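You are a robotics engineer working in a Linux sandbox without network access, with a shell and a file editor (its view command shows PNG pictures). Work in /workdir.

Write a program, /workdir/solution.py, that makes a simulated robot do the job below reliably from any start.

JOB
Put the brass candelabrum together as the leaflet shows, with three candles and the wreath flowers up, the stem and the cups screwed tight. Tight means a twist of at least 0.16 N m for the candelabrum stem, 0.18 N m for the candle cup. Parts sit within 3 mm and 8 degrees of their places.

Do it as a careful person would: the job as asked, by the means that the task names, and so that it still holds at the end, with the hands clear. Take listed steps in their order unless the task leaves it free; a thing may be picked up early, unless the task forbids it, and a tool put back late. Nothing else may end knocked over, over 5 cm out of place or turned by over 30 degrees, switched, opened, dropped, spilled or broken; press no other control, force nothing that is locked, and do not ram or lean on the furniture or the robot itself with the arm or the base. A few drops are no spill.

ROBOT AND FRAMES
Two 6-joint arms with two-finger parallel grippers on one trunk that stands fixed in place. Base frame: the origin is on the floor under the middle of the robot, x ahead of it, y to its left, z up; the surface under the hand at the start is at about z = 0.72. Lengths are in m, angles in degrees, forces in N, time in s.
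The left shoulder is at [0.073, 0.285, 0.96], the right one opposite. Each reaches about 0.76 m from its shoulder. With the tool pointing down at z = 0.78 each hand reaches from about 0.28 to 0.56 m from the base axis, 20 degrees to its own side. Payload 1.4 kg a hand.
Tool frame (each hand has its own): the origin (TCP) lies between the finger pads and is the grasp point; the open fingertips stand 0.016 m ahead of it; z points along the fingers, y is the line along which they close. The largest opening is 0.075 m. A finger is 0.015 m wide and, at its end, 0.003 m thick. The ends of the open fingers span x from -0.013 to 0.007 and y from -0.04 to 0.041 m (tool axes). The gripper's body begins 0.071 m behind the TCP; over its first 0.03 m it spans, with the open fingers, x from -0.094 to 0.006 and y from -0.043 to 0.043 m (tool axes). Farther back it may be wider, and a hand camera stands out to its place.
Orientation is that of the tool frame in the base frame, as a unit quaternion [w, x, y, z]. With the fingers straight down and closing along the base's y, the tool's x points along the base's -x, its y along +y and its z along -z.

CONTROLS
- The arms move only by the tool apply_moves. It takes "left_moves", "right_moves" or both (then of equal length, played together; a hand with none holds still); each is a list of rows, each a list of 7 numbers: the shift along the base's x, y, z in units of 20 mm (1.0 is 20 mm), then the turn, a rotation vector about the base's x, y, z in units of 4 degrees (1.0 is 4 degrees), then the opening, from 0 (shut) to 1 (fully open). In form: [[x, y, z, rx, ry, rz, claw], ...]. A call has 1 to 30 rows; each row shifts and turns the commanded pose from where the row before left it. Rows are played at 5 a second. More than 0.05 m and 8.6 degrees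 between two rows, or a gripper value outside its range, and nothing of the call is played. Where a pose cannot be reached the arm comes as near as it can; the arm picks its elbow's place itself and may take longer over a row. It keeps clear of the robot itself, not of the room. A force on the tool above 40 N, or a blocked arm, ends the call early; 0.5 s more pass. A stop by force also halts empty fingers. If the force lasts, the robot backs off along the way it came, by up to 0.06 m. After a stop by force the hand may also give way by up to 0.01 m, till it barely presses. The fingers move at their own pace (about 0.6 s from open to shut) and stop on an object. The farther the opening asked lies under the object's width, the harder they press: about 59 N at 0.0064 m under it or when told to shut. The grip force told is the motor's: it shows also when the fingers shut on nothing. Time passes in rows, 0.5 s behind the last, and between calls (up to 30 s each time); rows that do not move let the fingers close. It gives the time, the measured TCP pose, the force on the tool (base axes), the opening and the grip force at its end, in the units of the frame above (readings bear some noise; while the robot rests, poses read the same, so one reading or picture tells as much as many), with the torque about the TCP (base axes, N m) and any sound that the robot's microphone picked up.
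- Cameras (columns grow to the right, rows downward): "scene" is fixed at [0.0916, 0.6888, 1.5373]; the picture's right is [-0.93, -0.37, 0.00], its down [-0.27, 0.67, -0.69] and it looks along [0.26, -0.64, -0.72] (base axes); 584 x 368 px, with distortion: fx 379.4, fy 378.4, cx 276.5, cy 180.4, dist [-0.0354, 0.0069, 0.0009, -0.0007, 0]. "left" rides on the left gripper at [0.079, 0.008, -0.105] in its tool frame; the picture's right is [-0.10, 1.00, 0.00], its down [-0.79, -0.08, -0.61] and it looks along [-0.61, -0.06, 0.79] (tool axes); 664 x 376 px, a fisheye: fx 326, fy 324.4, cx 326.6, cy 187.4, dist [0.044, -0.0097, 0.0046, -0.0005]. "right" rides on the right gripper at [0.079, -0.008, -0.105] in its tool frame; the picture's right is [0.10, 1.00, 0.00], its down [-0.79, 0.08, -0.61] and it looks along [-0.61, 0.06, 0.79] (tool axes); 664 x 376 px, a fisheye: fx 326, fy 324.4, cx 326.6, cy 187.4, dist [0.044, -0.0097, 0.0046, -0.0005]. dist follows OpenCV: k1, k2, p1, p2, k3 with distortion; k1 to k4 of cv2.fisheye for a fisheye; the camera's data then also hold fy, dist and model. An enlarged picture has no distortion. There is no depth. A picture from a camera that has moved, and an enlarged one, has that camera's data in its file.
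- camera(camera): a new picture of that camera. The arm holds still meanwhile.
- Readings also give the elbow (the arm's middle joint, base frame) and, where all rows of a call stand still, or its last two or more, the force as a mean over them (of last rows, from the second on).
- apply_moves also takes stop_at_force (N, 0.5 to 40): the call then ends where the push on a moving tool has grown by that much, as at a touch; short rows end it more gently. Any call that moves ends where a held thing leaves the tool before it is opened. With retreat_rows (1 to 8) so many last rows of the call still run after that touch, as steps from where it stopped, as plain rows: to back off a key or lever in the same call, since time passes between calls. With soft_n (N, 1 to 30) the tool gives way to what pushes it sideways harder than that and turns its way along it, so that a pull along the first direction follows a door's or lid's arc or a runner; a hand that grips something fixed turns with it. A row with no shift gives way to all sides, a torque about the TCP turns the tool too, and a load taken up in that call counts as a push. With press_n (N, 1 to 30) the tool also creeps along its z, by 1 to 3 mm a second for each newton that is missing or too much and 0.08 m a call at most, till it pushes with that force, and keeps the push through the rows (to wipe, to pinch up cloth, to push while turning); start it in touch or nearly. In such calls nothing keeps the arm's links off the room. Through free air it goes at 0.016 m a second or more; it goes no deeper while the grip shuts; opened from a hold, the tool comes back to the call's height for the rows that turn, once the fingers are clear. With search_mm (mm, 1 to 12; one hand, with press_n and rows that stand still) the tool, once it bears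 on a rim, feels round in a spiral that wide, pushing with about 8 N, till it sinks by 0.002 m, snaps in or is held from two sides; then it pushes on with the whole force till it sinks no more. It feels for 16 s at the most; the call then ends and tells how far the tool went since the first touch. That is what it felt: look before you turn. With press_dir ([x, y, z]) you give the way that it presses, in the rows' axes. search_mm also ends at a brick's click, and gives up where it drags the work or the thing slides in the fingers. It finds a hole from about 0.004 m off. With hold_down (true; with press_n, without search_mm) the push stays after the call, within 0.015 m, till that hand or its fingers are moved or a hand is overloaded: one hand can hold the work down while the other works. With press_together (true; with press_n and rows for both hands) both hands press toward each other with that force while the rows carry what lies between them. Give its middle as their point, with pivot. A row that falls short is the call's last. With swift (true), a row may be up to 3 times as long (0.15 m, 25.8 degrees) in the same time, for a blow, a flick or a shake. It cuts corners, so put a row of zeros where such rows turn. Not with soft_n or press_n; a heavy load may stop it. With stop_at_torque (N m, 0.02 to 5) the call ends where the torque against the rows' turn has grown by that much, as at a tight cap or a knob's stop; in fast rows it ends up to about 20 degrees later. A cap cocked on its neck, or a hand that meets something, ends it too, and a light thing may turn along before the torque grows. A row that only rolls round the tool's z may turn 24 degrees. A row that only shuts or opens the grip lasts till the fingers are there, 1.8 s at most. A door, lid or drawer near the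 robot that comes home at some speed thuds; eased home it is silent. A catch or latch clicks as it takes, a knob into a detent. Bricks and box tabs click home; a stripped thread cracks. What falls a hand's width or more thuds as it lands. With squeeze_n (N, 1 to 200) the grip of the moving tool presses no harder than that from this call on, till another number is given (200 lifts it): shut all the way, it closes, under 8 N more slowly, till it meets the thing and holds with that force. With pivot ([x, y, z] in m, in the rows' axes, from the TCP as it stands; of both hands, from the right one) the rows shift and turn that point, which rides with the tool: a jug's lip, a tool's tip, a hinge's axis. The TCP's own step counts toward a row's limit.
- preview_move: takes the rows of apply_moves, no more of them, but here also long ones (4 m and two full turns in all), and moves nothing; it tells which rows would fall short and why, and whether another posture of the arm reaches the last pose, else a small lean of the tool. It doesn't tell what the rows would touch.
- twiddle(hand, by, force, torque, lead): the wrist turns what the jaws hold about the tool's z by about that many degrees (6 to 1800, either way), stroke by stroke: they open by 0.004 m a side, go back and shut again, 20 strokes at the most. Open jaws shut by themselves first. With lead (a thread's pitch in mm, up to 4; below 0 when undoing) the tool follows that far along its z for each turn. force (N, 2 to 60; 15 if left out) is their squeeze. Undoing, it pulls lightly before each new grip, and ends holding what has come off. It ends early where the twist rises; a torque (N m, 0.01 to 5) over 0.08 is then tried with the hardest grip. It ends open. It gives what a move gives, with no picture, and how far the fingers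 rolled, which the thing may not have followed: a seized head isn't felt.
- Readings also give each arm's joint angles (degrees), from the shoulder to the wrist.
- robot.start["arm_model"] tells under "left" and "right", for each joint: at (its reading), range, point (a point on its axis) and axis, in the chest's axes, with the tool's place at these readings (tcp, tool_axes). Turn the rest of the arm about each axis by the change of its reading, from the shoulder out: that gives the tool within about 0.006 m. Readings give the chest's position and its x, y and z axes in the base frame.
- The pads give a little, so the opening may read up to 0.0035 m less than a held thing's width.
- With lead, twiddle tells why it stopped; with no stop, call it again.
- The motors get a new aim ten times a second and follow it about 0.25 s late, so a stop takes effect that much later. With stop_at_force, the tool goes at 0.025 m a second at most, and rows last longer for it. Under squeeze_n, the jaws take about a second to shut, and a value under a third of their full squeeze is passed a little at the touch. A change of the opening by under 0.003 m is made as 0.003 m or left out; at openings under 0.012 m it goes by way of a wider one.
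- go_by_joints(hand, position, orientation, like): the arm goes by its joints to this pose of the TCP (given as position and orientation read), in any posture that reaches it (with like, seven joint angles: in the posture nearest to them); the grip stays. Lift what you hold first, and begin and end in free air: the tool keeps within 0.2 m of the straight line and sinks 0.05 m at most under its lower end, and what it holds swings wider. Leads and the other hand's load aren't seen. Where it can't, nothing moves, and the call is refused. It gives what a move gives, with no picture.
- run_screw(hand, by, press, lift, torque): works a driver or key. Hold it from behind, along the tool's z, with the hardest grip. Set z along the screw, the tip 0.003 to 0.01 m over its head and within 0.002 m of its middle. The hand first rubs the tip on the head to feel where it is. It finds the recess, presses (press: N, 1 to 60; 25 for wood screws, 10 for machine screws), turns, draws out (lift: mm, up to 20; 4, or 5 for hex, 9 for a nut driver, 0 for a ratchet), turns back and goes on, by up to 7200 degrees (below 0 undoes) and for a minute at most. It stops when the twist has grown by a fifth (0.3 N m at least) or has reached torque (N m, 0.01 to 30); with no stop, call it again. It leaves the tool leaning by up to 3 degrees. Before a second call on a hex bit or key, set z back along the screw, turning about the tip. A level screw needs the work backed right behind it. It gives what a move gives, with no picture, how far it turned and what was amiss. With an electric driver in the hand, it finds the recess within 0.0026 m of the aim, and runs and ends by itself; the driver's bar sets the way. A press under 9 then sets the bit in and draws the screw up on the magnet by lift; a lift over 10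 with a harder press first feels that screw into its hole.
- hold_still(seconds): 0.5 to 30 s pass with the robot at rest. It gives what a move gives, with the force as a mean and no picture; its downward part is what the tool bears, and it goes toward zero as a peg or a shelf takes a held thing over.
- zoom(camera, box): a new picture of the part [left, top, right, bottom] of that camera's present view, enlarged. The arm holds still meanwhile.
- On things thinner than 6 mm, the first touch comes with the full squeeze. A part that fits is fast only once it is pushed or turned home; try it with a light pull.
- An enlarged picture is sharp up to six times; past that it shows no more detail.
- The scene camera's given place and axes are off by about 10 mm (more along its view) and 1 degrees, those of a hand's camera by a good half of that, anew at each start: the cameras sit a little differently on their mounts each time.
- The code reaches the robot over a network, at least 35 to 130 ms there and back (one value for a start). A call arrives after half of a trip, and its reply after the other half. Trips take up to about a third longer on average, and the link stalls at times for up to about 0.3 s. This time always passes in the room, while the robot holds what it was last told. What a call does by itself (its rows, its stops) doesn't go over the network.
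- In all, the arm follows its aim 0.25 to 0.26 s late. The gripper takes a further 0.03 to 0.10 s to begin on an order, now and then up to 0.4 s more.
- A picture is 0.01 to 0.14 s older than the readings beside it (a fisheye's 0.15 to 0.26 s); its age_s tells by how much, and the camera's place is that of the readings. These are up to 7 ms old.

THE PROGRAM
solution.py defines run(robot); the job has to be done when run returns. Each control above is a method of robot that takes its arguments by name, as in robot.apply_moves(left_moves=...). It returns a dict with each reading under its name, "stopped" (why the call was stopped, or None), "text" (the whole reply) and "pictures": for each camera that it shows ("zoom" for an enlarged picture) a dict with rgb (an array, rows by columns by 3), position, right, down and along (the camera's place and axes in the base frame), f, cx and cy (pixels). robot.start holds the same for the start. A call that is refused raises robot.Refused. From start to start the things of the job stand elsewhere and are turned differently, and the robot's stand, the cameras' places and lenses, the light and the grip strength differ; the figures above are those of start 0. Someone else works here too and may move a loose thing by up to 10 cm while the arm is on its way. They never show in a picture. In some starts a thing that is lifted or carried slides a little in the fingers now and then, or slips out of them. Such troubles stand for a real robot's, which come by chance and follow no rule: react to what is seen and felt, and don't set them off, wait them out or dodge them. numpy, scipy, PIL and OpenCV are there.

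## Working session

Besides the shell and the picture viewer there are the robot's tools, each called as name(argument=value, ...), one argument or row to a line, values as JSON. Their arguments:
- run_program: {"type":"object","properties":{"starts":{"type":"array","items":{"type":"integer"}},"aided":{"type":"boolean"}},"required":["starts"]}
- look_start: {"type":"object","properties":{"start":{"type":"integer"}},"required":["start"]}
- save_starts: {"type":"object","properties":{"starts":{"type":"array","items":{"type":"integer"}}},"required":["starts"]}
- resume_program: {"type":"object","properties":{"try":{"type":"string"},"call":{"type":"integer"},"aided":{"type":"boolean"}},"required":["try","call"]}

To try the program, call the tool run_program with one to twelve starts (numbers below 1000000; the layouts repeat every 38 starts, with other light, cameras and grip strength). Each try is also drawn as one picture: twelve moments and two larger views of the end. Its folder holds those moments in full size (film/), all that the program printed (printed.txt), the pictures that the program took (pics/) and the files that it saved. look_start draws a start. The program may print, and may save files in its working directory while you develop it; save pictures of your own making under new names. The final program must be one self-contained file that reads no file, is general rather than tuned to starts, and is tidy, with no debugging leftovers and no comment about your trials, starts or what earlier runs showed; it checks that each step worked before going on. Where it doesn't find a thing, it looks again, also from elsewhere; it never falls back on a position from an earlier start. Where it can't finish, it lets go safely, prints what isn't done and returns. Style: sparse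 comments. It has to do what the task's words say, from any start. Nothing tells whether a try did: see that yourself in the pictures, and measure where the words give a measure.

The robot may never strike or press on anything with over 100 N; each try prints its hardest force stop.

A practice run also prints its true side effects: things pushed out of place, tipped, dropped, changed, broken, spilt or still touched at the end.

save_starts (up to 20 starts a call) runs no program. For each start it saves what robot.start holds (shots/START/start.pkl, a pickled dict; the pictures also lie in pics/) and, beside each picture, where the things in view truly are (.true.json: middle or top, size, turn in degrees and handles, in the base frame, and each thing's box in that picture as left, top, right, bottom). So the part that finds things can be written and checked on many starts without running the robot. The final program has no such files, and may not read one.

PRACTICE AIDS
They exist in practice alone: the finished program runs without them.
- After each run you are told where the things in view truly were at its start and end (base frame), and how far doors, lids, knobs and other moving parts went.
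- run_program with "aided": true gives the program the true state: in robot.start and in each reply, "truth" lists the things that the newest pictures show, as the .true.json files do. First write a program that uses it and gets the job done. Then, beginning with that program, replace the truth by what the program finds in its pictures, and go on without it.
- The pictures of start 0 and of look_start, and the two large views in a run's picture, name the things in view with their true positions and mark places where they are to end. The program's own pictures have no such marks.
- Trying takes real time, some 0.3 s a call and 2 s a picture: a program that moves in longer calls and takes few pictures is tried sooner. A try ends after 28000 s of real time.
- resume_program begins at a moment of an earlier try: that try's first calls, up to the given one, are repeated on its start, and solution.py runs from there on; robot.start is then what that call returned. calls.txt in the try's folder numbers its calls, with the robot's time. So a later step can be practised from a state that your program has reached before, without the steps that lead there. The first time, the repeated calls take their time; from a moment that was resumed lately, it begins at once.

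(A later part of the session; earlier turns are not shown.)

```bash
cd /workdir && cat src/b_view.py src/c_parts.py
```

```text
# ---------------------------------------------------------------- cameras

class View:
    """A picture from a hand camera, placed by the calibrated arm."""

    def __init__(self, picture, arm):
        self.rgb = np.asarray(picture["rgb"])[..., :3]
        self.size = np.array(self.rgb.shape[1::-1])
        self.f = np.array([picture["f"], picture.get("fy", picture["f"])], float)
        self.centre = np.array([picture["cx"], picture["cy"]], float) - 0.5
        self.k = np.array(picture["dist"], float) if picture.get("model") == "fisheye" else None
        self.hand, self.bent, self.gap = arm.hand, arm.motor + arm.slack, arm.gap
        self.place(arm)

    def place(self, arm):
        self.tcp, self.tool = arm.chain.pose(self.bent + arm.zero)
        self.p, self.rot = self.tcp + self.tool @ arm.eye, self.tool @ arm.eye_rot
        hands = hand_pieces(self.tcp, self.tool, self.gap, own=True) + hand_pieces(*arm.other.pose, arm.other.gap)
        self.hands = [ConvexHull(piece).equations for piece in hands]

    def warp(self, t):
        k, t2 = self.k, t * t
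        return 1 + t2 * (k[0] + t2 * (k[1] + t2 * (k[2] + t2 * k[3])))

    def project(self, points):
        c = (points - self.p) @ self.rot
        if self.k is None:
            scale = 1 / np.maximum(c[..., 2], 1e-3)
        else:
            r = np.hypot(c[..., 0], c[..., 1]) + 1e-9
            t = np.minimum(np.arctan2(r, c[..., 2]), 1.6)
            scale = t * self.warp(t) / r
        return c[..., :2] * scale[..., None] * self.f + self.centre

    def own_rays(self, pixels):
        xy = (pixels - self.centre) / self.f
        r = norm(xy)[..., None] + 1e-9
        if self.k is None:
            return unit(np.concatenate([xy, np.ones_like(r)], -1))
        t = r
        for _ in range(6):
            t = r / self.warp(t)
        return np.concatenate([xy / r * np.sin(t), np.cos(t)], -1)

    def rays(self, pixels):
        return self.own_rays(np.asarray(pixels, float)) @ self.rot.T

    def inside(self, pixels, margin=0):
        return ((pixels >= margin) & (pixels <= self.size - 1 - margin)).all(-1)


def sample(image, pixels):
    flat = np.asarray(pixels, np.float32).reshape(-1, 2)
    grid = np.pad(flat, ((0, -len(flat) % 1024), (0, 0))).reshape(-1, 1024, 2)
    out = cv2.remap(image, grid, None, cv2.INTER_LINEAR, borderMode=cv2.BORDER_REPLICATE)
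    return out.reshape((-1,) + image.shape[2:])[:len(flat)].reshape(np.shape(pixels)[:-1] + image.shape[2:])


def own_fingers(views):
    """The pixels that stay dark in all of a hand's pictures."""
    bright = np.sort([cv2.GaussianBlur(v.rgb.max(-1), (0, 0), 1) for v in views], axis=0)[-2]
    labels, _ = ndimage.label(bright < 0.42 * np.percentile(bright, 75))
    return np.isin(labels, np.setdiff1d(labels[-1], [0]))


def feature_tracks(views, hidden):
    """Points of the room seen in several views: per sighting its view, track and ray."""
    sift = cv2.SIFT_create(1200, contrastThreshold=0.02)
    found = []
    for v in views:
        mask = 255 - 255 * cv2.dilate(hidden[v.hand].astype(np.uint8), np.ones((13, 13), np.uint8))
        points, marks = sift.detectAndCompute(cv2.cvtColor(v.rgb, cv2.COLOR_RGB2GRAY), mask)
        rays = v.own_rays(np.array([k.pt for k in points]) - 0.25)
        found.append((rays, np.sqrt(marks / marks.sum(1, keepdims=True))))
    first = np.r_[0, np.cumsum([len(rays) for rays, _ in found])]
    links = []
    for i, j in itertools.combinations(range(len(views)), 2):
        like = found[i][1] @ found[j][1].T
        a, b = np.arange(len(like)), like.argmax(1)
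        best, mutual = like[a, b], like.argmax(0)[b] == a
        like[a, b] = 0
        ra, rb = found[i][0], found[j][0][b]
        plane = unit(np.cross(ra @ views[i].rot.T, views[j].p - views[i].p))
        ok = mutual & (1 - best < 0.62 * (1 - like.max(1))) & (np.abs((plane * (rb @ views[j].rot.T)).sum(1)) < 0.2)
        if ok.sum() < 14:
            continue
        _, fits = cv2.findEssentialMat(ra[ok, :2] / ra[ok, 2:], rb[ok, :2] / rb[ok, 2:], np.eye(3), cv2.RANSAC, 0.99, 0.003)
        if fits is not None and fits.sum() >= 12:
            links.append(np.c_[first[i] + a[ok], first[j] + b[ok]][fits.ravel() > 0])
    if len(links) < len(views):
        raise Trouble("the pictures have too little in common to calibrate the arms")
    links = np.vstack(links)
    graph = sparse.coo_matrix((np.ones(len(links)), links.T), shape=(first[-1],) * 2)
    track = sparse.csgraph.connected_components(graph, directed=False)[1]
    view = np.repeat(np.arange(len(views)), np.diff(first))
    count = np.bincount(track)
    distinct = np.bincount(np.unique(np.c_[track, view], axis=0)[:, 0])
    keep = ((count >= 2) & (count == distinct))[track]
    return view[keep], np.unique(track[keep], return_inverse=True)[1], np.vstack([rays for rays, _ in found])[keep]


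def calibrate(arms, views, hidden):
    """Bundle adjustment of the joints' zeros and the cameras' mounts.

    Returns the points of the room, and how the corrections move the views with their covariance.
    """
    view, track, seen = feature_tracks(views, hidden)
    n, names = len(views), list(arms)
    across = unit(np.cross(seen, Y))
    across = np.stack([across, np.cross(seen, across)], 1)
    x = np.zeros(24 + 6 * n)
    spread = np.r_[np.tile([0.025] * 6 + [0.005] * 3 + [0.008] * 3, 2), np.tile([3e-4] * 3 + [1e-3] * 3, n)]

    def cameras():
        places, rots, effect = [], [], np.zeros((n, 6, len(x)))
        for i, v in enumerate(views):
            arm, o, own = arms[v.hand], 12 * names.index(v.hand), 24 + 6 * i
            q = v.bent + arm.zero + x[o:o + 6]
            p, rot = arm.chain.pose(q)
            eye = p + rot @ (arm.eye + x[o + 6:o + 9])
            places.append(eye + x[own:own + 3])
            rots.append(turn(x[own + 3:own + 6]) @ rot @ turn(x[o + 9:o + 12]) @ arm.eye_rot)
            effect[i, :, o:o + 6] = arm.chain.jacobian(q, eye)
            effect[i, :3, o + 6:o + 9] = effect[i, 3:, o + 9:o + 12] = rot
            effect[i, :, own:own + 6] = np.eye(6)
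        return np.array(places)[view], np.array(rots)[view], effect.reshape(6 * n, -1)

    rows = np.arange(2 * len(view)).repeat(9)
    cols = np.c_[6 * view[:, None] + np.arange(6), 6 * n + 3 * track[:, None] + np.arange(3)].repeat(2, 0).ravel()
    for it in range(20):
        p, rot, effect = cameras()
        ray = np.einsum("nij,nj->ni", rot, seen)
        if it in (0, 4, 8):
            off = np.eye(3) - ray[:, :, None] * ray[:, None, :]
            lhs, rhs = np.zeros((track.max() + 1, 3, 3)), np.zeros((track.max() + 1, 3, 1))
            np.add.at(lhs, track, off + 1e-6 * np.eye(3))
            np.add.at(rhs, track, off @ p[..., None] + 1e-6 * (p + ray)[..., None])
            points = np.linalg.solve(lhs, rhs)[..., 0]
        far = norm(points[track] - p)
        toward = unit(points[track] - p)
        sides = np.einsum("nkj,nij->nki", across, rot)
        miss = np.einsum("nki,ni->nk", sides, toward)
        usable = ((toward * ray).sum(1) > 0.9) & (far > 0.1)
        weight = usable / np.sqrt(1 + (norm(miss) / max(0.0015, 0.06 * 0.68 ** it)) ** 2) / 0.0011
        by_point = (sides - miss[:, :, None] * toward[:, None, :]) / np.maximum(far, 0.1)[:, None, None]
        blocks = np.concatenate([-by_point, sides @ skew(toward), by_point], 2) * weight[:, None, None]
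        jac = sparse.csr_matrix((blocks.ravel(), (rows, cols)))
        cam, pts, res = jac[:, :6 * n], jac[:, 6 * n:], (miss * weight[:, None]).ravel()
        own = (pts.T @ pts + 30 * sparse.identity(pts.shape[1])).tobsr((3, 3))
        own = sparse.bsr_matrix((np.linalg.inv(own.data), own.indices, own.indptr))
        mixed = cam.T @ pts
        lhs = effect.T @ (cam.T @ cam - mixed @ own @ mixed.T).toarray() @ effect + np.diag(spread ** -2)
        step = -np.linalg.solve(lhs, effect.T @ (cam.T @ res - mixed @ (own @ (pts.T @ res))) + x / spread ** 2)
        points = points - (own @ (pts.T @ res + mixed.T @ (effect @ step))).reshape(-1, 3)
        x += step
    good = usable & (norm(miss) < 0.003)
    if good.mean() < 0.5:
        raise Trouble("the arms could not be calibrated")
    log("calibration", good.sum(), len(good), np.median(norm(miss)) * 326)
    correct(arms, views, x[:24])
    return points[np.bincount(track, good) >= 3], effect[:, :24], np.linalg.inv(lhs)[:24, :24]


def correct(arms, views, x):
    for arm, own in zip(arms.values(), x.reshape(2, 12)):
        arm.zero = arm.zero + own[:6]
        arm.eye, arm.eye_rot = arm.eye + own[6:9], turn(own[9:]) @ arm.eye_rot
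        log("  ", arm.hand, np.round(own[:6] / DEG, 2), np.round(own[6:9] / MM, 1), np.round(own[9:] / DEG, 2))
    for v in views:
        v.place(arms[v.hand])


SURVEY = np.array([
    [46, 4, 109, 66, 90, 46], [12, 21, 99, 38, 63, 96], [-41, 8, 119, 46, 60, 88], [-18, 38, 67, 85, 83, 34],
    [15, 35, 70, 75, 92, -18], [16, 32, 65, 82, 96, -70], [50, 22, 96, 33, 115, -95], [42, 32, 91, 42, 120, -95],
    [8, 11, 122, 33, 124, -94], [-6, 30, 94, 68, 125, -94], [-4, 29, 77, 70, 117, -94], [-19, 31, 72, 71, 104, -83],
    [-18, 23, 87, 51, 109, -92], [-8, -13, 129, 61, 104, -2]]) * DEG
PARK = np.array([-25, -15, 112, 70, 90, 0]) * DEG


def survey(arm):
    views = []
    for q in SURVEY:
        arm.follow(arm.sweep(q), rest=2)
        views.append(arm.look())
    arm.follow(arm.sweep(PARK))
    return views


# ---------------------------------------------------------------- shapes

def ring(centre, axis, radius, n):
    a = np.arange(n) * 2 * np.pi / n
    return np.asarray(centre, float) + radius * heading(a) @ swing(Z, axis).T


def lathe(profile, at=(0, 0, 0), n=48):
    """Convex pieces of a turned shape; the profile lists (radius, height) in mm."""
    rings = [ring(at + z * Z, Z, r, n) * MM for r, z in profile]
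    return [np.vstack(pair) for pair in zip(rings, rings[1:])]


def tube(path, radius):
    path = np.array(path, float)
    return [np.vstack([ring(end, b - a, radius, 16) for end in (a, b)]) * MM for a, b in zip(path, path[1:])]


def torus(radius, wide, high, n=20):
    section = heading(np.arange(12) * np.pi / 6) @ [wide * X, high * Z, Y] + [radius, 0, high]
    cuts = [section @ turn(Z * k * 2 * np.pi / n).T * MM for k in range(n + 1)]
    return [np.vstack(pair) for pair in zip(cuts, cuts[1:])]


def block(*spans):
    return np.array(list(itertools.product(*spans)), float) * MM


SPAN = 88 * MM
BRANCH = [(12, 11), (22.9, 10.8), (28.6, 8.3), (32.1, 3.2), (39.6, -25), (43.3, -31.1), (50.8, -35), (79, -37.4), (85.4, -34.9),
          (88, -28.8), (88, -18)]
SHAPES = {
    "foot": lathe([(61.5, 0), (62, 1), (62, 3), (59, 4.5), (34, 7), (32, 11), (18, 17.5), (12, 22), (13, 24)], n=96)
    + lathe([(3.8, 24), (3.8, 34.5), (3.1, 36)]),
    "stem": lathe([(13, 0), (13, 5), (8, 12), (9, 19), (14.5, 27.5), (14.5, 43), (7.5, 60), (7.5, 66), (13, 70), (13, 73)])
    + lathe([(3.7, 73), (3.7, 102.5), (3, 104)]),
    "cup": lathe([(10, 0), (10, 8), (13.5, 13), (13.5, 32), (15, 36)]),
    "pan": lathe([(11, 0), (20.4, 2.7), (24.1, 4.6), (26.8, 10.5)]),
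    "candle": lathe([(11, 0), (11, 100), (9.6, 108), (2, 115)]),
    "wreath": torus(47, 12, 10.5),
    "cross": lathe([(11, 0), (13, 2.5), (13, 17), (11, 20)]) + [
        piece for s in (1, -1) for piece in tube([(s * x, 0, z) for x, z in BRANCH], 4.5)
        + lathe([(4.7, -18.5), (11, -10), (11, -4)], s * SPAN / MM * X)
        + lathe([(3.8, -4), (3.8, 5.5), (3, 7)], s * SPAN / MM * X)],
}


class Part:
    """A part; p is the middle of its underside and the third column of rot its axis."""

    def __init__(self, kind, p, rot=np.eye(3), shape=None):
        self.kind, self.p, self.rot, self.shape = kind, np.array(p, float), rot, shape or SHAPES[kind]

    @property
    def axis(self):
        return self.rot[:, 2]

    @property
    def height(self):
        return self.shape[-1][:, 2].max() if self.kind != "cross" else 0.02

    def at(self, height):
        return self.p + self.axis * height

    def pieces(self):
        return [self.p + piece @ self.rot.T for piece in self.shape]

    @property
    def middle(self):
        return self.at(self.height / 2)

    def copy(self):
        return Part(self.kind, self.p, self.rot, self.shape)

    def within(self, p, rot):
        """The part as seen from a frame."""
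        return Part(self.kind, (self.p - p) @ rot, rot.T @ self.rot)

    def place(self, local, p, rot):
        self.p, self.rot = p + rot @ local.p, rot @ local.rot


def finger_pieces(gap):
    """Convex pieces of both fingers in the tool's frame."""
    levels = [(14, -4, 3), (-15, -25, 7), (-38, -47, 16), (-52, -95, 22), (-70, -95, 26)]
    rims = [block((back, 8.5), (0, thick), (z,)) for z, back, thick in levels]
    return [(np.vstack(pair) + Y * gap / 2) * [1, s, 1] for s in (1, -1) for pair in zip(rims, rims[1:])]


PALM = [block((-97, 8.5), (-46, 46), (-102, -70)), block((-100, -12), (-32, 32), (-200, -102)),
        block((-12, 80), (-16, 16), (-136, -121))]
CAMERA_BODY = np.array([[x, y, z] for x, z in [(69, -122), (89, -100), (123, -130), (101, -150)] for y in (-24, 24)]) * MM


def hand_pieces(p, rot, gap, own=False):
    return [p + piece @ rot.T for piece in finger_pieces(gap) + (PALM[:1] if own else PALM + [CAMERA_BODY])]


def blocked(eye, points, hulls, margin):
    """Which points are hidden from the eye behind convex hulls grown by the margin."""
    out = np.zeros(len(points), bool)
    for planes in hulls:
        here = planes[:, :3] @ eye + planes[:, 3] - margin
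        slope = (points - eye) @ planes[:, :3].T
        t = -here / np.where(np.abs(slope) < 1e-12, 1e-12, slope)
        out |= np.maximum(np.where(slope < 0, t, 0).max(1), 0) < np.minimum(np.where(slope >= 0, t, 1).min(1), 1)
    return out


# ---------------------------------------------------------------- fitting outlines

def balanced(view):
    """The picture with the tablecloth's colour cast taken out."""
    if not hasattr(view, "_balanced"):
        image = cv2.GaussianBlur(view.rgb.astype(np.float32), (0, 0), 0.7)
        small = image[::4, ::4].reshape(-1, 3)
        pale = small[(small[:, 2] > 0.62 * small[:, 0]) & (small[:, 2] > 0.5 * np.percentile(small[:, 2], 97))]
        white = np.median(pale / (pale[:, 1:2] + 1), axis=0) if len(pale) > 300 else np.array([1.06, 1, 0.92])
        view._balanced = image / (white / white[1]).astype(np.float32)
    return view._balanced


def yellowness(colour):
    return (colour[..., 1] - colour[..., 2]) / (colour[..., 1] + 25)


def leafy(colour):
    return (colour[..., 1] > 1.1 * colour[..., 0]) & (yellowness(colour) > 0.15)


def paint(mask, pixels, value=1):
    hull = cv2.convexHull(np.clip(pixels, -9000, 9000).astype(np.float32))
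    cv2.fillConvexPoly(mask, np.round(hull * 16).astype(np.int32), value, cv2.LINE_8, 4)


def outline(view, pieces, others=(), pitch=4.0):
    """Points on the outline of convex pieces: their places, pixels, outward normals and pieces."""
    mask = np.zeros(view.size[::-1], np.uint8)
    every = [*pieces, *others]
    first = np.cumsum([0] + [len(piece) for piece in every])
    corners = np.vstack(every)
    flat = view.project(corners)
    shown = np.minimum.reduceat((corners - view.p) @ view.rot[:, 2], first[:-1]) > 0.03
    shown &= ((np.maximum.reduceat(flat, first[:-1]) > 0) & (np.minimum.reduceat(flat, first[:-1]) < view.size)).all(1)
    found = [np.zeros((0, 6))]
    for i in np.flatnonzero(shown):
        pixels = flat[first[i]:first[i + 1]]
        paint(mask, pixels)
        if i < len(pieces):
            order = cv2.convexHull(pixels.astype(np.float32), returnPoints=False).ravel()
            order = np.r_[order, order[0]]
            edges, rim = np.diff(pixels[order], axis=0), every[i][order]
            run = np.r_[0, np.cumsum(norm(edges))]
            at = np.arange(pitch / 2, run[-1], pitch)
            k = np.searchsorted(run, at, "right") - 1
            points = rim[k] + ((at - run[k]) / norm(edges[k]))[:, None] * (rim[k + 1] - rim[k])
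            found.append(np.c_[points, unit(edges[k, ::-1] * [1, -1]), np.full(len(k), i)])
    found = np.vstack(found)
    pixels, normals = view.project(found[:, :3]), found[:, 3:5]
    free = view.inside(pixels, 5)
    for out in (1.2, 2.5, 4):
        u = np.clip(np.round(pixels + out * normals).astype(int), 0, view.size - 1)
        free &= mask[u[:, 1], u[:, 0]] == 0
    return found[free, :3], pixels[free], normals[free], found[free, 5].astype(int)


def find_edges(view, pixels, normals, reach):
    """How far along each normal the part's edge lies, and how clear it is."""
    steps = np.arange(-reach - 4, reach + 5)
    colour = sample(balanced(view), pixels[:, None] + steps[:, None] * normals[:, None])
    own = np.clip((yellowness(colour) - 0.04) / 0.4, 0, 1)
    w = 3 if view.k is None else 2
    box = ndimage.uniform_filter1d(own, 3, axis=1)
    inner, outer = np.roll(box, w, 1), np.roll(box, -w, 1)
    slope = norm(np.gradient(colour, axis=1)) / (colour.max(-1) + 60)
    score = (inner - outer + np.minimum(slope * 2.5, 0.6) * (1 - outer))[:, 4:-4]
    rows = np.arange(len(pixels))
    k = (score * (1 - 0.4 * (steps[4:-4] / reach) ** 2)).argmax(1)
    near = k[:, None] + 4 + np.arange(-2, 3)
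    peak = norm(np.gradient(colour, axis=1))[rows[:, None], near] ** 3 + 1e-6
    return (steps[near] * peak).sum(1) / peak.sum(1), np.clip((score[rows, k] - 0.15) / 0.45, 0, 1)


def spread_of(shift, rise, lean, spin):
    return np.diag(np.square([shift, shift, rise, lean, lean, spin]))


def leeway(shifts):
    """The covariance of the poses of views that may each be off by some distance."""
    return np.diag(np.outer(shifts, [1, 1, 1, 3, 3, 3]).ravel() ** 2)


Match = collections.namedtuple("Match", "shares covariance surprise")


def fit(parts, views, spreads, others=(), search=0.006, rounds=9, loose=None, start=0.0):
    """Moves the parts until their outlines match the views.

    The spreads are the covariances of the parts' shifts and turns along the base's axes, loose that of the views;
    the pose that suits a view best is left in its "fitted". Returns the share of each outline that matched,
    the covariance that the well matched views leave, and how unlikely the whole move is.
    """
    n, m = len(parts), len(views)
    loose = leeway([5e-4] * m) if loose is None else loose
    prior = np.linalg.inv(linalg.block_diag(*spreads, loose))
    x = np.r_[np.zeros(6 * n) + start, np.zeros(6 * m)]
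    homes = [(k.p, k.rot) for k in (*parts, *views)]
    pivots = [part.middle for part in parts] + [v.p for v in views]
    owners = np.repeat(np.arange(n), [len(part.shape) for part in parts])
    fixed = [piece for other in others for piece in other.pieces()]

    def move():
        for k, thing in enumerate((*parts, *views)):
            spin = turn(x[6 * k + 3:6 * k + 6])
            thing.p, thing.rot = pivots[k] + x[6 * k:6 * k + 3] + spin @ (homes[k][0] - pivots[k]), spin @ homes[k][1]

    for it in range(rounds):
        move()
        rows, matched, total, known = [np.zeros((0, len(x) + 4))], np.zeros(n), np.zeros(n), prior.copy()
        pieces = [piece for part in parts for piece in part.pieces()]
        for j, v in enumerate(views):
            *rim, source = outline(v, pieces, fixed, 4.0 if v.k is None else 2.5)
            owner = np.where(blocked(v.p, rim[0], v.hands, 0.0012) | (norm(rim[0] - v.p) > 0.6), n, owners[source])
            for i in np.flatnonzero(np.bincount(owner, minlength=n)[:n] >= 6):
                points, pixels, normals = (a[owner == i] for a in rim)
                pull = np.stack([((v.project(points + 1e-4 * e) - pixels) * normals).sum(1) / 1e-4 for e in np.eye(3)], 1)
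                per_metre = np.median(norm(pull))
                reach, noise = int(np.clip(search * 0.62 ** it * per_metre, 3, 60)), 0.5 + per_metre * 1e-4
                shift, clear = find_edges(v, pixels, normals, reach)
                jac = np.zeros((len(points), len(x)))
                for k, sign in ((i, 1), (n + j, -1)):
                    jac[:, 6 * k:6 * k + 6] = sign * np.c_[pull, np.cross(points - pivots[k] - x[6 * k:6 * k + 3], pull)]
                rows.append(np.c_[jac, shift, clear, np.full((len(points), 2), [noise, reach])])
                good = (np.abs(shift) < 1.6 * noise) & (clear > 0.15)
                matched[i], total[i] = matched[i] + good.sum(), total[i] + len(good)
                if it == rounds - 1 and good.mean() > 0.45:
                    known += jac[good].T @ jac[good] / (noise * 6) ** 2
        rows = np.vstack(rows)
        jac, (shift, clear, noise, reach) = rows[:, :-4], rows[:, -4:].T
        step = np.zeros(len(x))
        for scale in (0.6, 0.3, 0.15):
            weight = clear / (1 + ((shift - jac @ step) / np.maximum(noise, scale * reach)) ** 2) / (noise * 2.5) ** 2
            step = np.linalg.solve(jac.T * weight @ jac + prior, jac.T @ (weight * shift) - prior @ x)
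        x += step
    move()
    for v, (p, rot) in zip(views, homes[n:]):
        v.fitted, v.p, v.rot = (v.p, v.rot), p, rot
    return Match(matched / np.maximum(total, 25), np.linalg.inv(known), np.sqrt(x @ prior @ x))


def seek(parts, views, spreads, others=(), loose=None, needed=(0,)):
    """Like fit, but starts anew from farther off while one of the needed parts matches poorly."""
    rng, spread = np.random.default_rng(0), linalg.block_diag(*spreads)
    best = None
    for attempt in range(10):
        trials = [part.copy() for part in parts]
        start = 2 * rng.multivariate_normal(np.zeros(len(spread)), spread) * (attempt > 1)
        match = fit(trials, views, spreads, others, 0.01 if attempt else 0.005, loose=loose, start=start)
        merit = match.shares[list(needed)].sum() - 0.012 * match.surprise
        if best is None or merit > best[0] + 0.04:
            best = merit, match, trials, [v.fitted for v in views]
        if best[1].shares[list(needed)].min() > 0.6:
            break
    for v, pose in zip(views, best[3]):
        v.fitted = pose
    for part, found in zip(parts, best[2]):
        part.p, part.rot = found.p, found.rot
    return best[1]


FLOWERS = ring(Z * 0.0205, Z, 0.0515, 10)


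def flowers_in(view, wreath):
    """The bright patches that stand alone on the wreath, as points at the flowers' height."""
    steps = np.arange(-0.072, 0.072, 0.0005)
    plane = wreath.at(FLOWERS[0, 2]) + np.stack(np.meshgrid(steps, steps), -1) @ wreath.rot[:, :2].T
    pixels = view.project(plane)
    red, green, _ = np.moveaxis(sample(balanced(view), pixels), -1, 0)
    bright = (red > 0.97 * green) & (green > 0.38 * np.percentile(balanced(view)[::8, ::8, 1], 80)) | ~view.inside(pixels, 2)
    labels, count = ndimage.label(ndimage.binary_opening(ndimage.binary_closing(bright, iterations=2, border_value=1), iterations=2))
    patches = [plane[labels == k] for k in range(1, count + 1)]
    found = np.reshape([p.mean(0) for p in patches if 160 < len(p) < 700 and norm(p - p.mean(0)).max() < 0.01], (-1, 3))
    return found[np.abs(norm(found - wreath.at(FLOWERS[0, 2])) - 0.0515) < 0.011]


def fit_flowers(wreath, views, spread):
    """Moves the wreath until its flowers match the views; returns how many did."""
    found = [flowers_in(v, wreath) for v in views]
    eyes, found = np.repeat([v.p for v in views], [len(f) for f in found], 0), np.vstack(found)
    if len(found) < 3:
        return 0
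    local = (found - wreath.p) @ wreath.rot
    rot = wreath.rot @ turn(Z * np.angle(np.exp(10j * np.arctan2(local[:, 1], local[:, 0])).sum()) / 10)
    flowers = FLOWERS[norm(wreath.p + FLOWERS @ rot.T - found[:, None]).argmin(1)] @ rot.T

    def misses(x):
        return np.cross(wreath.p + x[:3] + flowers @ turn(x[3:]).T - eyes, unit(found - eyes)) / 0.0008

    x = optimize.least_squares(lambda x: np.r_[misses(x).ravel(), x / np.r_[np.sqrt(np.diag(spread)[:5]), 1]], np.zeros(6), loss="soft_l1", x_scale=1e-3).x
    matched = (norm(misses(x)) < 3).sum()
    if matched >= 3:
        wreath.p, wreath.rot = wreath.p + x[:3], turn(x[3:]) @ rot
    return matched
```

```bash
cd /workdir && cat src/d_plan.py src/e_find.py
```

```text
# ---------------------------------------------------------------- keeping clear

Solid = collections.namedtuple("Solid", "centre rot half round")


def box(centre, half, rot=np.eye(3)):
    return Solid(np.array(centre, float), rot, np.array(half, float), False)


def drum(a, b, radius):
    return Solid((a + b) / 2, swing(Z, (b - a) * np.sign((b - a)[2] + 1e-9)), np.array([radius, radius, norm(b - a) / 2]), True)


BULK = {
    "foot": [(62, 0, 6), (34, 6, 12), (28, 12, 15), (22, 15, 18), (16, 18, 24), (4, 24, 36)],
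    "stem": [(14.5, 0, 50), (13, 50, 75), (4, 75, 104)],
    "cup": [(11, 0, 9), (15, 9, 36)],
    "pan": [(26.7, 0, 11)],
    "candle": [(11, 0, 113), (2, 113, 123)],
    "wreath": [(60, 0, 21)],
    "cross": [(13, 0, 20)],
}
FRAME = [box((0, 0, 0.84), (0.165, 0.432, 0.055)), drum(np.array([-0.04, 0, 0.89]), np.array([-0.04, 0, 1.7]), 0.05)]


def solids_of(part):
    solids = [drum(part.at(a * MM), part.at(b * MM), r * MM) for r, a, b in BULK[part.kind]]
    if part.kind == "wreath":
        solids = [drum(p, p + 0.021 * part.axis, 0.016) for p in ring(part.p, part.axis, 0.046, 14)]
    if part.kind == "cross":
        bends = np.array([(12, 11), (30, 10), (42, -34), (88, -37), (88, -19), (88, -4), (88, 8)]) * MM
        for branch in (part.p + bends * [s, 1] @ part.rot[:, ::2].T for s in (1, -1)):
            solids += [drum(a, b, r * MM) for a, b, r in zip(branch, branch[1:], (7, 7, 7, 7, 12, 4))]
    return solids


def distance(points, solids, cap=0.03):
    """From each point to the nearest solid, up to the cap."""
    flat = points.reshape(-1, 3)
    out = np.full(len(flat), cap)
    columns = np.ascontiguousarray(flat.T, np.float32)
    low, high = columns.min(1), columns.max(1)
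    for s in solids:
        reach = np.abs(s.rot) @ s.half + cap
        if (s.centre - reach > high).any() or (s.centre + reach < low).any():
            continue
        near = np.flatnonzero(np.abs(columns[1] - np.float32(s.centre[1])) < reach[1])
        for k in (0, 2):
            near = near[np.abs(columns[k, near] - s.centre[k]) < reach[k]]
        d = np.abs((flat[near] - s.centre) @ s.rot)
        d = np.c_[np.hypot(d[:, 0], d[:, 1]), d[:, 2]] - s.half[1:] if s.round else d - s.half
        out[near] = np.minimum(out[near], norm(np.maximum(d, 0)) + np.minimum(d.max(1), 0))
    return out.reshape(points.shape[:-1])


def finger_skin():
    depth, back, thick = np.array([(-70, -95, 26), (-52, -95, 22), (-47, -66, 19), (-38, -47, 16), (-15, -25, 7), (0, -14, 5), (15, -4, 3)]).T
    points = []
    for z in (15, 7, -1, -10, -20, -30, -39, -47, -52, -68):
        x0 = np.interp(z, depth, back)
        xs = np.linspace(x0, 8, int((8 - x0) / (8 - z / 6)) + 2)
        points += [(x, y, z, 1 + (15 - z) / 20) for x in xs for y in (0, np.interp(z, depth, thick))]
    return np.array(points) * MM


def palm_skin():
    points = [*CAMERA_BODY, *CAMERA_BODY[::2] * [1, 0, 1]]
    for piece in PALM:
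        low, high = piece.min(0), piece.max(0)
        grid = np.array(list(itertools.product(*[np.linspace(a, b, int((b - a) / 0.03) + 2) for a, b in zip(low, high)])))
        points += list(grid[(np.isclose(grid, low) | np.isclose(grid, high)).any(1)])
    return np.c_[points, np.full(len(points), 0.006)]


FINGER_SKIN, PALM_SKIN = finger_skin(), palm_skin()


def hand_skin(gap, held=None):
    """Points on the hand, and on a part given in the tool's frame, each with the room it needs."""
    finger = FINGER_SKIN + [0, gap / 2, 0, 0]
    skin = [finger, finger * [1, -1, 1, 1], PALM_SKIN]
    if held is not None:
        points = np.vstack([np.linspace(*np.split(piece, 2), 9).reshape(-1, 3) for piece in held.pieces()])
        points = points[np.unique(np.round(points / 0.012), axis=0, return_index=True)[1]]
        skin.append(np.c_[points, np.zeros(len(points))])
    return np.vstack(skin)


def links(arm, q):
    """Middle points along the arm's links, and their radii."""
    p, rot, points, axes = arm.chain.frames(q)
    wrist = p - rot @ [0.044, 0, 0.1663]
    fore = points[..., 3, :] - points[..., 2, :]
    knee = points[..., 2, :] + 0.2 * fore + 0.05 * unit(np.cross(fore, axes[..., 2, :]))
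    motor = wrist + 0.06 * unit(points[..., 4, :] - wrist)
    return np.stack([points[..., 1, :], points[..., 2, :], knee, points[..., 3, :], wrist, motor], -2), [0.05, 0.07, 0.085, 0.085, 0.05]


def arm_solids(arm, q=None, grown=0.008):
    q = arm.q if q is None else q
    p, rot = arm.chain.pose(q)
    joints, radii = links(arm, q)
    solids = [drum(a - r * 0.7 * unit(b - a), b + r * 0.7 * unit(b - a), r + grown) for a, b, r in zip(joints, joints[1:], radii)]
    for piece in finger_pieces(arm.gap) + PALM + [CAMERA_BODY]:
        solids.append(box(p + rot @ (piece.min(0) + piece.max(0)) / 2, np.ptp(piece, axis=0) / 2 + grown, rot))
    return solids


def clearance(arm, q, solids, skin, table=True):
    """How much room each posture leaves between the arm and the solids; the fingertips may ignore the table."""
    q = np.asarray(q)

    def spread(posture):
        p, rot = arm.chain.pose(posture)
        return p[..., None, :] + skin[:, :3] @ np.swapaxes(rot, -1, -2)

    points = spread(q)
    room = np.minimum(distance(points, solids), points[..., 2] - TABLE + (0 if table else skin[:, 3] < 0.0025))
    if points[..., 0].min() < 0.22:
        room = np.minimum(room, distance(spread(q - arm.zero), FRAME))
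    joints, _ = links(arm, q)
    beads = np.concatenate([np.linspace(joints[..., i, :], joints[..., j, :], n, axis=-2) for i, j, n in [(1, 1, 1), (2, 3, 7), (3, 4, 3), (3, 5, 3)]], -2)
    return np.minimum((room - skin[:, 3]).min(-1), np.minimum(distance(beads, [*solids, *FRAME], 0.08), beads[..., 2] - TABLE).min(-1) - 0.05)


def strain(q, room):
    """How awkward postures are."""
    return 0.3 * norm((q - EASY) * [0.5, 0.5, 0.7, 0.5, 0.9, 0.6]) + np.clip(1 - room / (14 * DEG), 0, 2) ** 2


EASY = np.array([15, 25, 95, 55, 90, 0]) * DEG


def route(arm, goal, solids, skin, room=0.018):
    """Waypoints to a posture that keep clear of the solids, or None."""
    rng = np.random.default_rng(0)
    ends = np.array([arm.q, goal])
    least = np.minimum(clearance(arm, ends, solids, skin) - 0.002, room)
    p, rot = arm.chain.pose(ends)
    shifts = np.r_[[Z * h for h in (0.04, 0.09, 0.16, 0.24)], rng.normal([-0.04, 0, 0.1], 0.06, (16, 3))]
    lifted, reach = arm.solve(p[:, None] + shifts, np.broadcast_to(rot[:, None], (2, len(shifts), 3, 3)))
    between = ends[0] + rng.random((40, 1)) * (ends[1] - ends[0]) + rng.normal([0, -0.35, -0.1, 0, 0, 0], 0.3, (40, 6))
    spare = np.vstack([lifted[reach > 2 * DEG], np.clip(between, LOW + 5 * DEG, HIGH - 5 * DEG), PARK])
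    nodes = np.vstack([ends, spare[clearance(arm, spare, solids, skin) > room]])
    at = arm.chain.pose(nodes)[0]
    cost = norm(at[:, None] - at) + 0.1 * norm(nodes[:, None] - nodes) + 0.05
    checked = set()
    for _ in range(150):
        length, before = sparse.csgraph.dijkstra(np.where(np.isinf(cost), 0, cost), indices=0, return_predecessors=True)
        if np.isinf(length[1]):
            break
        chain = [1]
        while chain[-1]:
            chain.append(before[chain[-1]])
        for i, j in set(zip(chain, chain[1:])) - checked:
            path = np.linspace(nodes[i], nodes[j], int(cost[i, j] / 0.018) + 2)
            away = norm(arm.chain.pose(path)[0][:, None] - p)
            if (clearance(arm, path, solids, skin) < np.minimum((least + 0.25 * away).min(1), room)).any():
                cost[i, j] = cost[j, i] = np.inf
                break
            checked.add((i, j))
        else:
            return nodes[chain[-2::-1]]
    return route(arm, goal, solids, skin, room / 2) if room > 0.006 else None


def viewpoints(arm, target, solids, skin, elevations, rng, n=6000):
    """Postures from which the hand's camera sees the target, with the directions it looks in."""
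    bearing, elevation, away = rng.uniform(-np.pi, np.pi, n), rng.uniform(*elevations, n) * DEG, rng.uniform(0.17, 0.38, n)
    along = heading(bearing) * np.cos(elevation)[:, None] - Z * np.sin(elevation)[:, None]
    own = unit(np.c_[rng.uniform(-0.3, 0.3, n), rng.uniform(-0.38, -0.24, n), np.ones(n)])
    rot = turn(along * rng.uniform(-np.pi, np.pi, (n, 1))) @ swing(own, along) @ arm.eye_rot.T
    q, room = arm.solve(target - along * away[:, None] - rot @ arm.eye, rot)
    cost = strain(q, room) + 4 * away
    k = np.flatnonzero(room > 3 * DEG)
    if len(k):
        k = k[clearance(arm, q[k], solids, skin) > 0.016]
    return q[k], along[k], cost[k]


def in_sight(eyes, points, solids):
    """The share of the points that each eye sees past the solids."""
    toward = eyes[:, None] - points
    beads = points[:, None] + toward[:, :, None] * np.linspace(0.05, 0.9, 24)[:, None] ** 1.3
    return (distance(beads, solids, 0.004).min(-1) > 0.001).mean(1)


def rate(arm, p, rot, solids, skin, extra=0.0, rise=0.04, most=240):
    """The cost of each tool pose that is to be reached from above: infinite where it can't be."""
    q, room = arm.solve(p + np.linspace(0, rise, int(rise / 0.045) + 2)[:, None, None] * Z, rot)
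    room = room.min(0)
    first = np.where(room > 2 * DEG, strain(q[0], room) + extra, np.inf)
    order = np.argsort(first)[:np.isfinite(first).sum()]
    cost = np.full(len(p), np.inf)
    for start in range(0, len(order), most):
        k = order[start:start + most]
        k = k[clearance(arm, q[0, k], solids, skin) > -0.0045]
        if len(k):
            free = np.minimum(clearance(arm, q[0, k], solids, skin, table=False), clearance(arm, q[1:, k], solids, skin).min(0))
            cost[k] = np.where(free > -0.0045, first[k] + 0.7 * np.maximum(1 - free / 0.007, 0) ** 2 - 700 * np.minimum(free, 0), np.inf)
        if (cost < first[order[start]] + 1).sum() > most / 12:
            break
    return cost


# ---------------------------------------------------------------- finding the things

CELL = 0.002
GRID = np.stack(np.meshgrid(np.arange(0.11, 0.76, CELL), np.arange(-0.62, 0.7, CELL), TABLE, indexing="ij"), -1)[:, :, 0]
GOLD, GREEN, WOOD, CLOTH = range(4)
COUNTS = {"foot": 1, "wreath": 1, "cross": 1, "stem": 1, "candle": 3, "pan": 3, "cup": 3}
SIZES = {"foot": 0.062, "stem": 0.055, "wreath": 0.06, "cross": 0.1, "pan": 0.028, "cup": 0.024, "candle": 0.06}
# Per kind and whether it lies: the height it rests at, the slices (mm) that show it, the step of the turns tried.
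POSES = {
    ("foot", False): (0.0, (5,), 360), ("wreath", False): (0.0, (14,), 360), ("cross", False): (0.062, (26, 52, 72), 4),
    ("stem", True): (0.0145, (14,), 8), ("stem", False): (0.0, (14, 52, 72), 360), ("pan", False): (0.0, (8,), 360),
    ("candle", True): (0.011, (14,), 8), ("candle", False): (0.006, (52, 95), 360),
    ("cup", True): (0.0145, (14,), 15), ("cup", False): (0.0, (14, 26), 360), ("cross", True): (0.013, (8, 14), 6),
}
PROPPED = spread_of(0.005, 0.005, 0.2, 0.2)


def lying(yaw, kind=None):
    rot = turn(Z * yaw) @ np.array([Z, -Y, X])
    return rot @ turn(Y * 13 * DEG) @ turn(Z * 90 * DEG) if kind == "cross" else rot


def lies(part):
    return bool(abs(part.axis[2]) < 0.5)


def inverted(part):
    return bool(part.axis[2] <= -0.5)


def sunk(part):
    """What speaks against a pose that reaches into the table."""
    return 50 * max(TABLE - 0.002 - np.vstack(part.pieces())[:, 2].min(), 0)


def flipped(part):
    """The part turned end for end."""
    return Part(part.kind, part.at(part.height), part.rot * [1, -1, -1])


def at_rest(part, shift=0.005, rise=3e-4):
    return spread_of(shift, rise, 0.003, 0.2 if part.kind == "cross" or part.axis[2] < 0.98 else 1e-3)


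def footprint(pieces, corner=GRID[0, 0], size=GRID.shape[:2]):
    mask = np.zeros(size, np.uint8)
    for piece in pieces:
        paint(mask, (piece - corner)[:, 1::-1] / CELL)
    return mask > 0


def patches(mask, least):
    labels, count = ndimage.label(mask)
    return [cells for cells in (GRID[labels == k] for k in range(1, count + 1)) if len(cells) >= least]


def box_around(cells, height):
    centre, size, yaw = cv2.minAreaRect(np.float32(cells[:, :2]))
    return box([*centre, TABLE + height / 2], np.r_[np.add(size, CELL), height] / 2, turn(Z * yaw * DEG))


def best_pose(part, views, others):
    """How well close-ups show a part at rest, and its pose; it takes several to tell a lean or an overturn."""
    if part.kind == "wreath":
        wreath = flipped(part) if inverted(part) else part.copy()
        if fit_flowers(wreath, views, at_rest(wreath)) >= 3:
            return 1.0, wreath
        points = ring(wreath.at(0.014), wreath.axis, 0.044, 60)
        seen = np.array([v.inside(v.project(points)) & ~blocked(v.p, points, v.hands, 0.003) for v in views])
        green = np.array([leafy(sample(balanced(v), v.project(points))) for v in views])
        return 0.75 * (green & seen).sum() / max(seen.sum(), 1), flipped(wreath)
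    trials, spread = ([part.copy()], at_rest(part, 0.004, 0.001)) if len(views) == 1 else ([part.copy(), flipped(part)], PROPPED)
    loose = leeway([3e-4, 1e-3, 1e-3][:len(views)])
    scores = [seek([trial], views, [spread], others, loose).shares[0] - sunk(trial) for trial in trials]
    log("   poses", np.round(scores, 2), [(np.round(k.axis, 2), round(k.middle[2], 4)) for k in trials])
    return max(scores), trials[np.argmax(scores)]


class Scan:
    """Level slices above the table: in each cell the share of the views that show gold, green, wood or cloth."""

    def __init__(self, views, hidden, screens=(), doubt=5e-4):
        self.views, self.doubt, self.layers, self.slices = views, doubt, [], {}
        for v in views:
            image = balanced(v)
            red, green, blue = np.moveaxis(image, -1, 0)
            white, yellow, leaf = np.percentile(blue[::4, ::4], 80), yellowness(image), leafy(image)
            wood = (red > 1.13 * green) & (green < 0.6 * white) & ((yellow < 0.25) | (red > 1.6 * green))
            covered = hidden[v.hand].astype(np.uint8)
            for piece in screens:
                if ((piece - v.p) @ v.rot[:, 2]).min() > 0.03:
                    paint(covered, v.project(piece))
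            seen = cv2.dilate(covered, np.ones((7, 7), np.uint8)) == 0
            seen[[0, -1]] = seen[:, [0, -1]] = False
            colours = np.stack([(yellow > 0.25) & ~leaf, leaf, wood, (np.abs(yellow) < 0.07) & (blue > 0.5 * white)], -1)
            self.layers.append(((colours & seen[..., None]).astype(np.uint8) * 255, seen.astype(np.uint8) * 255))
        self.wood = patches(ndimage.binary_opening(self.slice(8)[..., WOOD] > 0.55, iterations=3), 150)

    def slice(self, mm):
        if mm not in self.slices:
            total, count = np.zeros(GRID.shape[:2] + (4,), np.float32), np.zeros(GRID.shape[:2], np.float32)
            for v, (colours, seen) in zip(self.views, self.layers):
                points = GRID + Z * mm * MM
                far = norm(points - v.p)
                near = (far < 0.6) & (v.p[2] - points[..., 2] > 0.35 * far)
                pixels = v.project(points[near])
                total[near] += sample(colours, pixels)
                count[near] += sample(seen, pixels)
            self.slices[mm] = total / np.maximum(count, 500)[..., None]
        return self.slices[mm]

    def guesses(self, kind, flat):
        """The places where the slices look most like a part at rest, each with its likeness."""
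        height, levels, step = POSES[kind, flat]
        n = int(SIZES[kind] / CELL) + 8
        yaws = np.arange(0, 360 if flat and kind in ("stem", "cross") else 180, step) * DEG
        models = [Part(kind, Z * height, lying(yaw, kind) if flat else turn(Z * yaw)) for yaw in yaws]
        likeness = np.zeros((len(yaws),) + GRID.shape[:2], np.float32)
        for model, score in zip(models, likeness):
            model.p[:2] -= model.middle[:2]
            for mm in levels:
                cut = [piece for piece in model.pieces() if piece[:, 2].min() <= mm * MM <= piece[:, 2].max()]
                inside = footprint(cut, -np.full(3, n * CELL), (2 * n + 1,) * 2)
                away = ndimage.distance_transform_edt(~inside)
                band = (away > 1.5) & (away < 4.5)
                image = np.ascontiguousarray(self.slice(mm)[..., GREEN if kind == "wreath" else GOLD])
                score += cv2.filter2D(image, -1, np.float32(inside / inside.sum() - band / band.sum())) / len(levels)
        best = likeness.max(0)
        for i, j in np.argwhere((best == ndimage.maximum_filter(best, 15)) & (best > 0.25)):
            model = models[likeness[:, i, j].argmax()]
            yield float(best[i, j]), Part(kind, GRID[i, j] + model.p, model.rot)

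    def nearest(self, part):
        def cost(v):
            hidden = not v.inside(v.project(part.middle), 15) or blocked(v.p, part.middle[None], v.hands, 0.002)[0]
            return norm(v.p - part.middle) + 0.15 * (1 - unit(v.p - part.middle)[2]) + hidden

        return sorted(self.views, key=cost)[:6]

    def propped(self, part):
        """Whether a low part may be leaning on a wooden holder."""
        return (part.kind == "pan" or lies(part)) and any(norm((cells - part.middle)[:, :2]).min() < SIZES[part.kind] + 0.008 for cells in self.wood)

    def check(self, guess, others):
        """The pose near a guess that fits the views best, and how well it does."""
        views = self.nearest(guess)
        if guess.kind == "wreath":
            return (0.8 if fit_flowers(guess, views, at_rest(guess)) >= 3 else 0.4), guess
        others = [other for other in others if norm(other.middle - guess.middle) < 0.16]
        starts = [guess, flipped(guess)] if guess.kind in ("pan", "cup") or guess.kind == "candle" and lies(guess) else [guess]
        trials = [(part, at_rest(part), 0.05 * inverted(part)) for part in starts]
        if self.propped(guess):
            trials += [(Part(part.kind, part.p + Z * 0.004, part.rot), PROPPED, 0.06) for part in starts]
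        loose = leeway([self.doubt] * len(views))
        scores = [fit([part], views, [spread], others, 0.005, 7, loose).shares[0] - handicap - sunk(part) for part, spread, handicap in trials]
        log("   check", guess.kind, np.round(scores, 2), trials[np.argmax(scores)][0].middle)
        return max(scores), trials[np.argmax(scores)][0]

    def parts(self, wanted, known=(), posts=()):
        """Up to so many loose parts of each kind; a wooden post, which is yellow too, is none."""
        found = []
        guesses = [pair for kind, flat in POSES if wanted[kind] for pair in self.guesses(kind, flat)]
        for likeness, guess in sorted(guesses, key=lambda pair: -pair[0] - 3 * SIZES[pair[1].kind]):
            solids = [solid for part in (*found, *known) for solid in solids_of(part)] + [*posts] * (guess.kind != "cross")
            if sum(part.kind == guess.kind for part in found) < wanted[guess.kind] and distance(guess.middle, solids) > 0.004:
                score, part = self.check(guess, [*found, *known])
                log("  guess", guess.kind, round(likeness, 2), round(score, 2))
                if score > 0.35 and likeness + score > 1.05:
                    found.append(part)
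        return found

    def near_edge(self):
        """How far ahead the table begins, on the right and on the left."""
        cloth = self.slice(0)[..., CLOTH]
        return [GRID[(cloth[:, np.abs(GRID[0, :, 1] - y) < 0.15].mean(1) > 0.4).argmax(), 0, 0] for y in (-0.27, 0.27)]

    def holders(self, parts):
        """Solids for the wooden things; their heights follow from what they hold."""
        crosses = [part for part in parts if part.kind == "cross" and not lies(part)]
        solids = [drum(cross.at(-0.06), cross.at(0.016), 0.012) for cross in crosses]
        for cells in self.wood:
            slab = box_around(cells, 0.2)
            if any(part.kind == "candle" and distance(part.p + Z * 0.02, [slab]) < -0.008 for part in parts):
                solids.append(box_around(cells, 0.026))
            elif any(norm((cells - cross.p)[:, :2]).max() < 0.1 for cross in crosses):
                solids.append(box_around(cells, 0.012))
            else:
                solids.append(box_around(cells, 0.008 if slab.centre[1] < 0.25 else 0.13))
        return solids

    def clutter(self, parts):
        """Solids for the yellow things that are none of the parts."""
        known = ndimage.binary_dilation(footprint([piece for part in parts for piece in part.pieces()]), iterations=3)
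        known |= ndimage.binary_dilation(footprint([piece for part in parts for piece in part.pieces() if piece[:, 2].max() > TABLE + 0.04]), iterations=6)
        solids, standing = [], ~known
        for mm, top in ((14, 0.024), (26, 0.045), (52, 0.07), (72, 0.095), (95, 0.14)):
            standing = standing & (self.slice(mm)[..., GOLD] > 0.75)
            solids += [box_around(cells, top) for cells in patches(standing, 12 if mm < 20 else 40)]
            standing = ndimage.binary_dilation(standing, iterations=3) & ~known
        return solids


def leaflet(points):
    """A solid for the leaflet, which leans back and bears most of the points found above the table."""
    points = points[(points[:, 2] > TABLE + 0.025) & (norm(points - [0.65, 0.25, 0.85]) < 0.4)]
    rots = turn(np.outer(np.arange(-30, 30, 0.5) * DEG, Z)) @ turn(Y * 30 * DEG)
    depths = points @ rots[:, :, 0].T
    on = np.abs(depths - np.median(depths, 0)) < 0.004
    k = on.sum(0).argmax()
    own = points[on[:, k]] @ rots[k]
    centre = rots[k] @ (own.min(0) + own.max(0)) / 2
    return box(centre + rots[k][:, 2] * (0.85 - centre[2]) / rots[k][2, 2], (0.007, np.ptp(own[:, 1]) / 2 + 0.05, 0.165), rots[k])


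def surroundings(edges, parts):
    """Solids for the neighbours' easels across the table, and for what stands on both sides."""
    rot = turn(Z * (edges[0] - edges[1]) / 0.54)
    ys = [part.middle[1] for part in parts]
    return [box(rot @ (np.mean(edges) + 0.605, 0, TABLE), (0.2, 1, 0.012), rot),
            box(rot @ (np.mean(edges) + 0.628, 0, 0.85), (0.2, 1, 0.14), rot),
            box((0.5, min(min(ys) - 0.06, -0.46) - 0.3, 0.74), (0.4, 0.3, 0.035)),
            box((0.5, max(max(ys) + 0.12, 0.5) + 0.3, 0.78), (0.3, 0.3, 0.07))]


def recalibrate(arms, views, parts, effect, covariance):
    """Improves the calibration by the outlines of parts that rest at known heights."""
    covariance = 9 * covariance
    doubt = effect @ covariance @ effect.T + leeway([4e-4] * len(views))
    fit(parts, views, [at_rest(part, 0.01) for part in parts], rounds=7, loose=doubt)
    moved = np.concatenate([np.r_[v.fitted[0] - v.p, turn_of(v.fitted[1] @ v.rot.T)] for v in views])
    correct(arms, views, covariance @ effect.T @ np.linalg.solve(doubt, moved))
```

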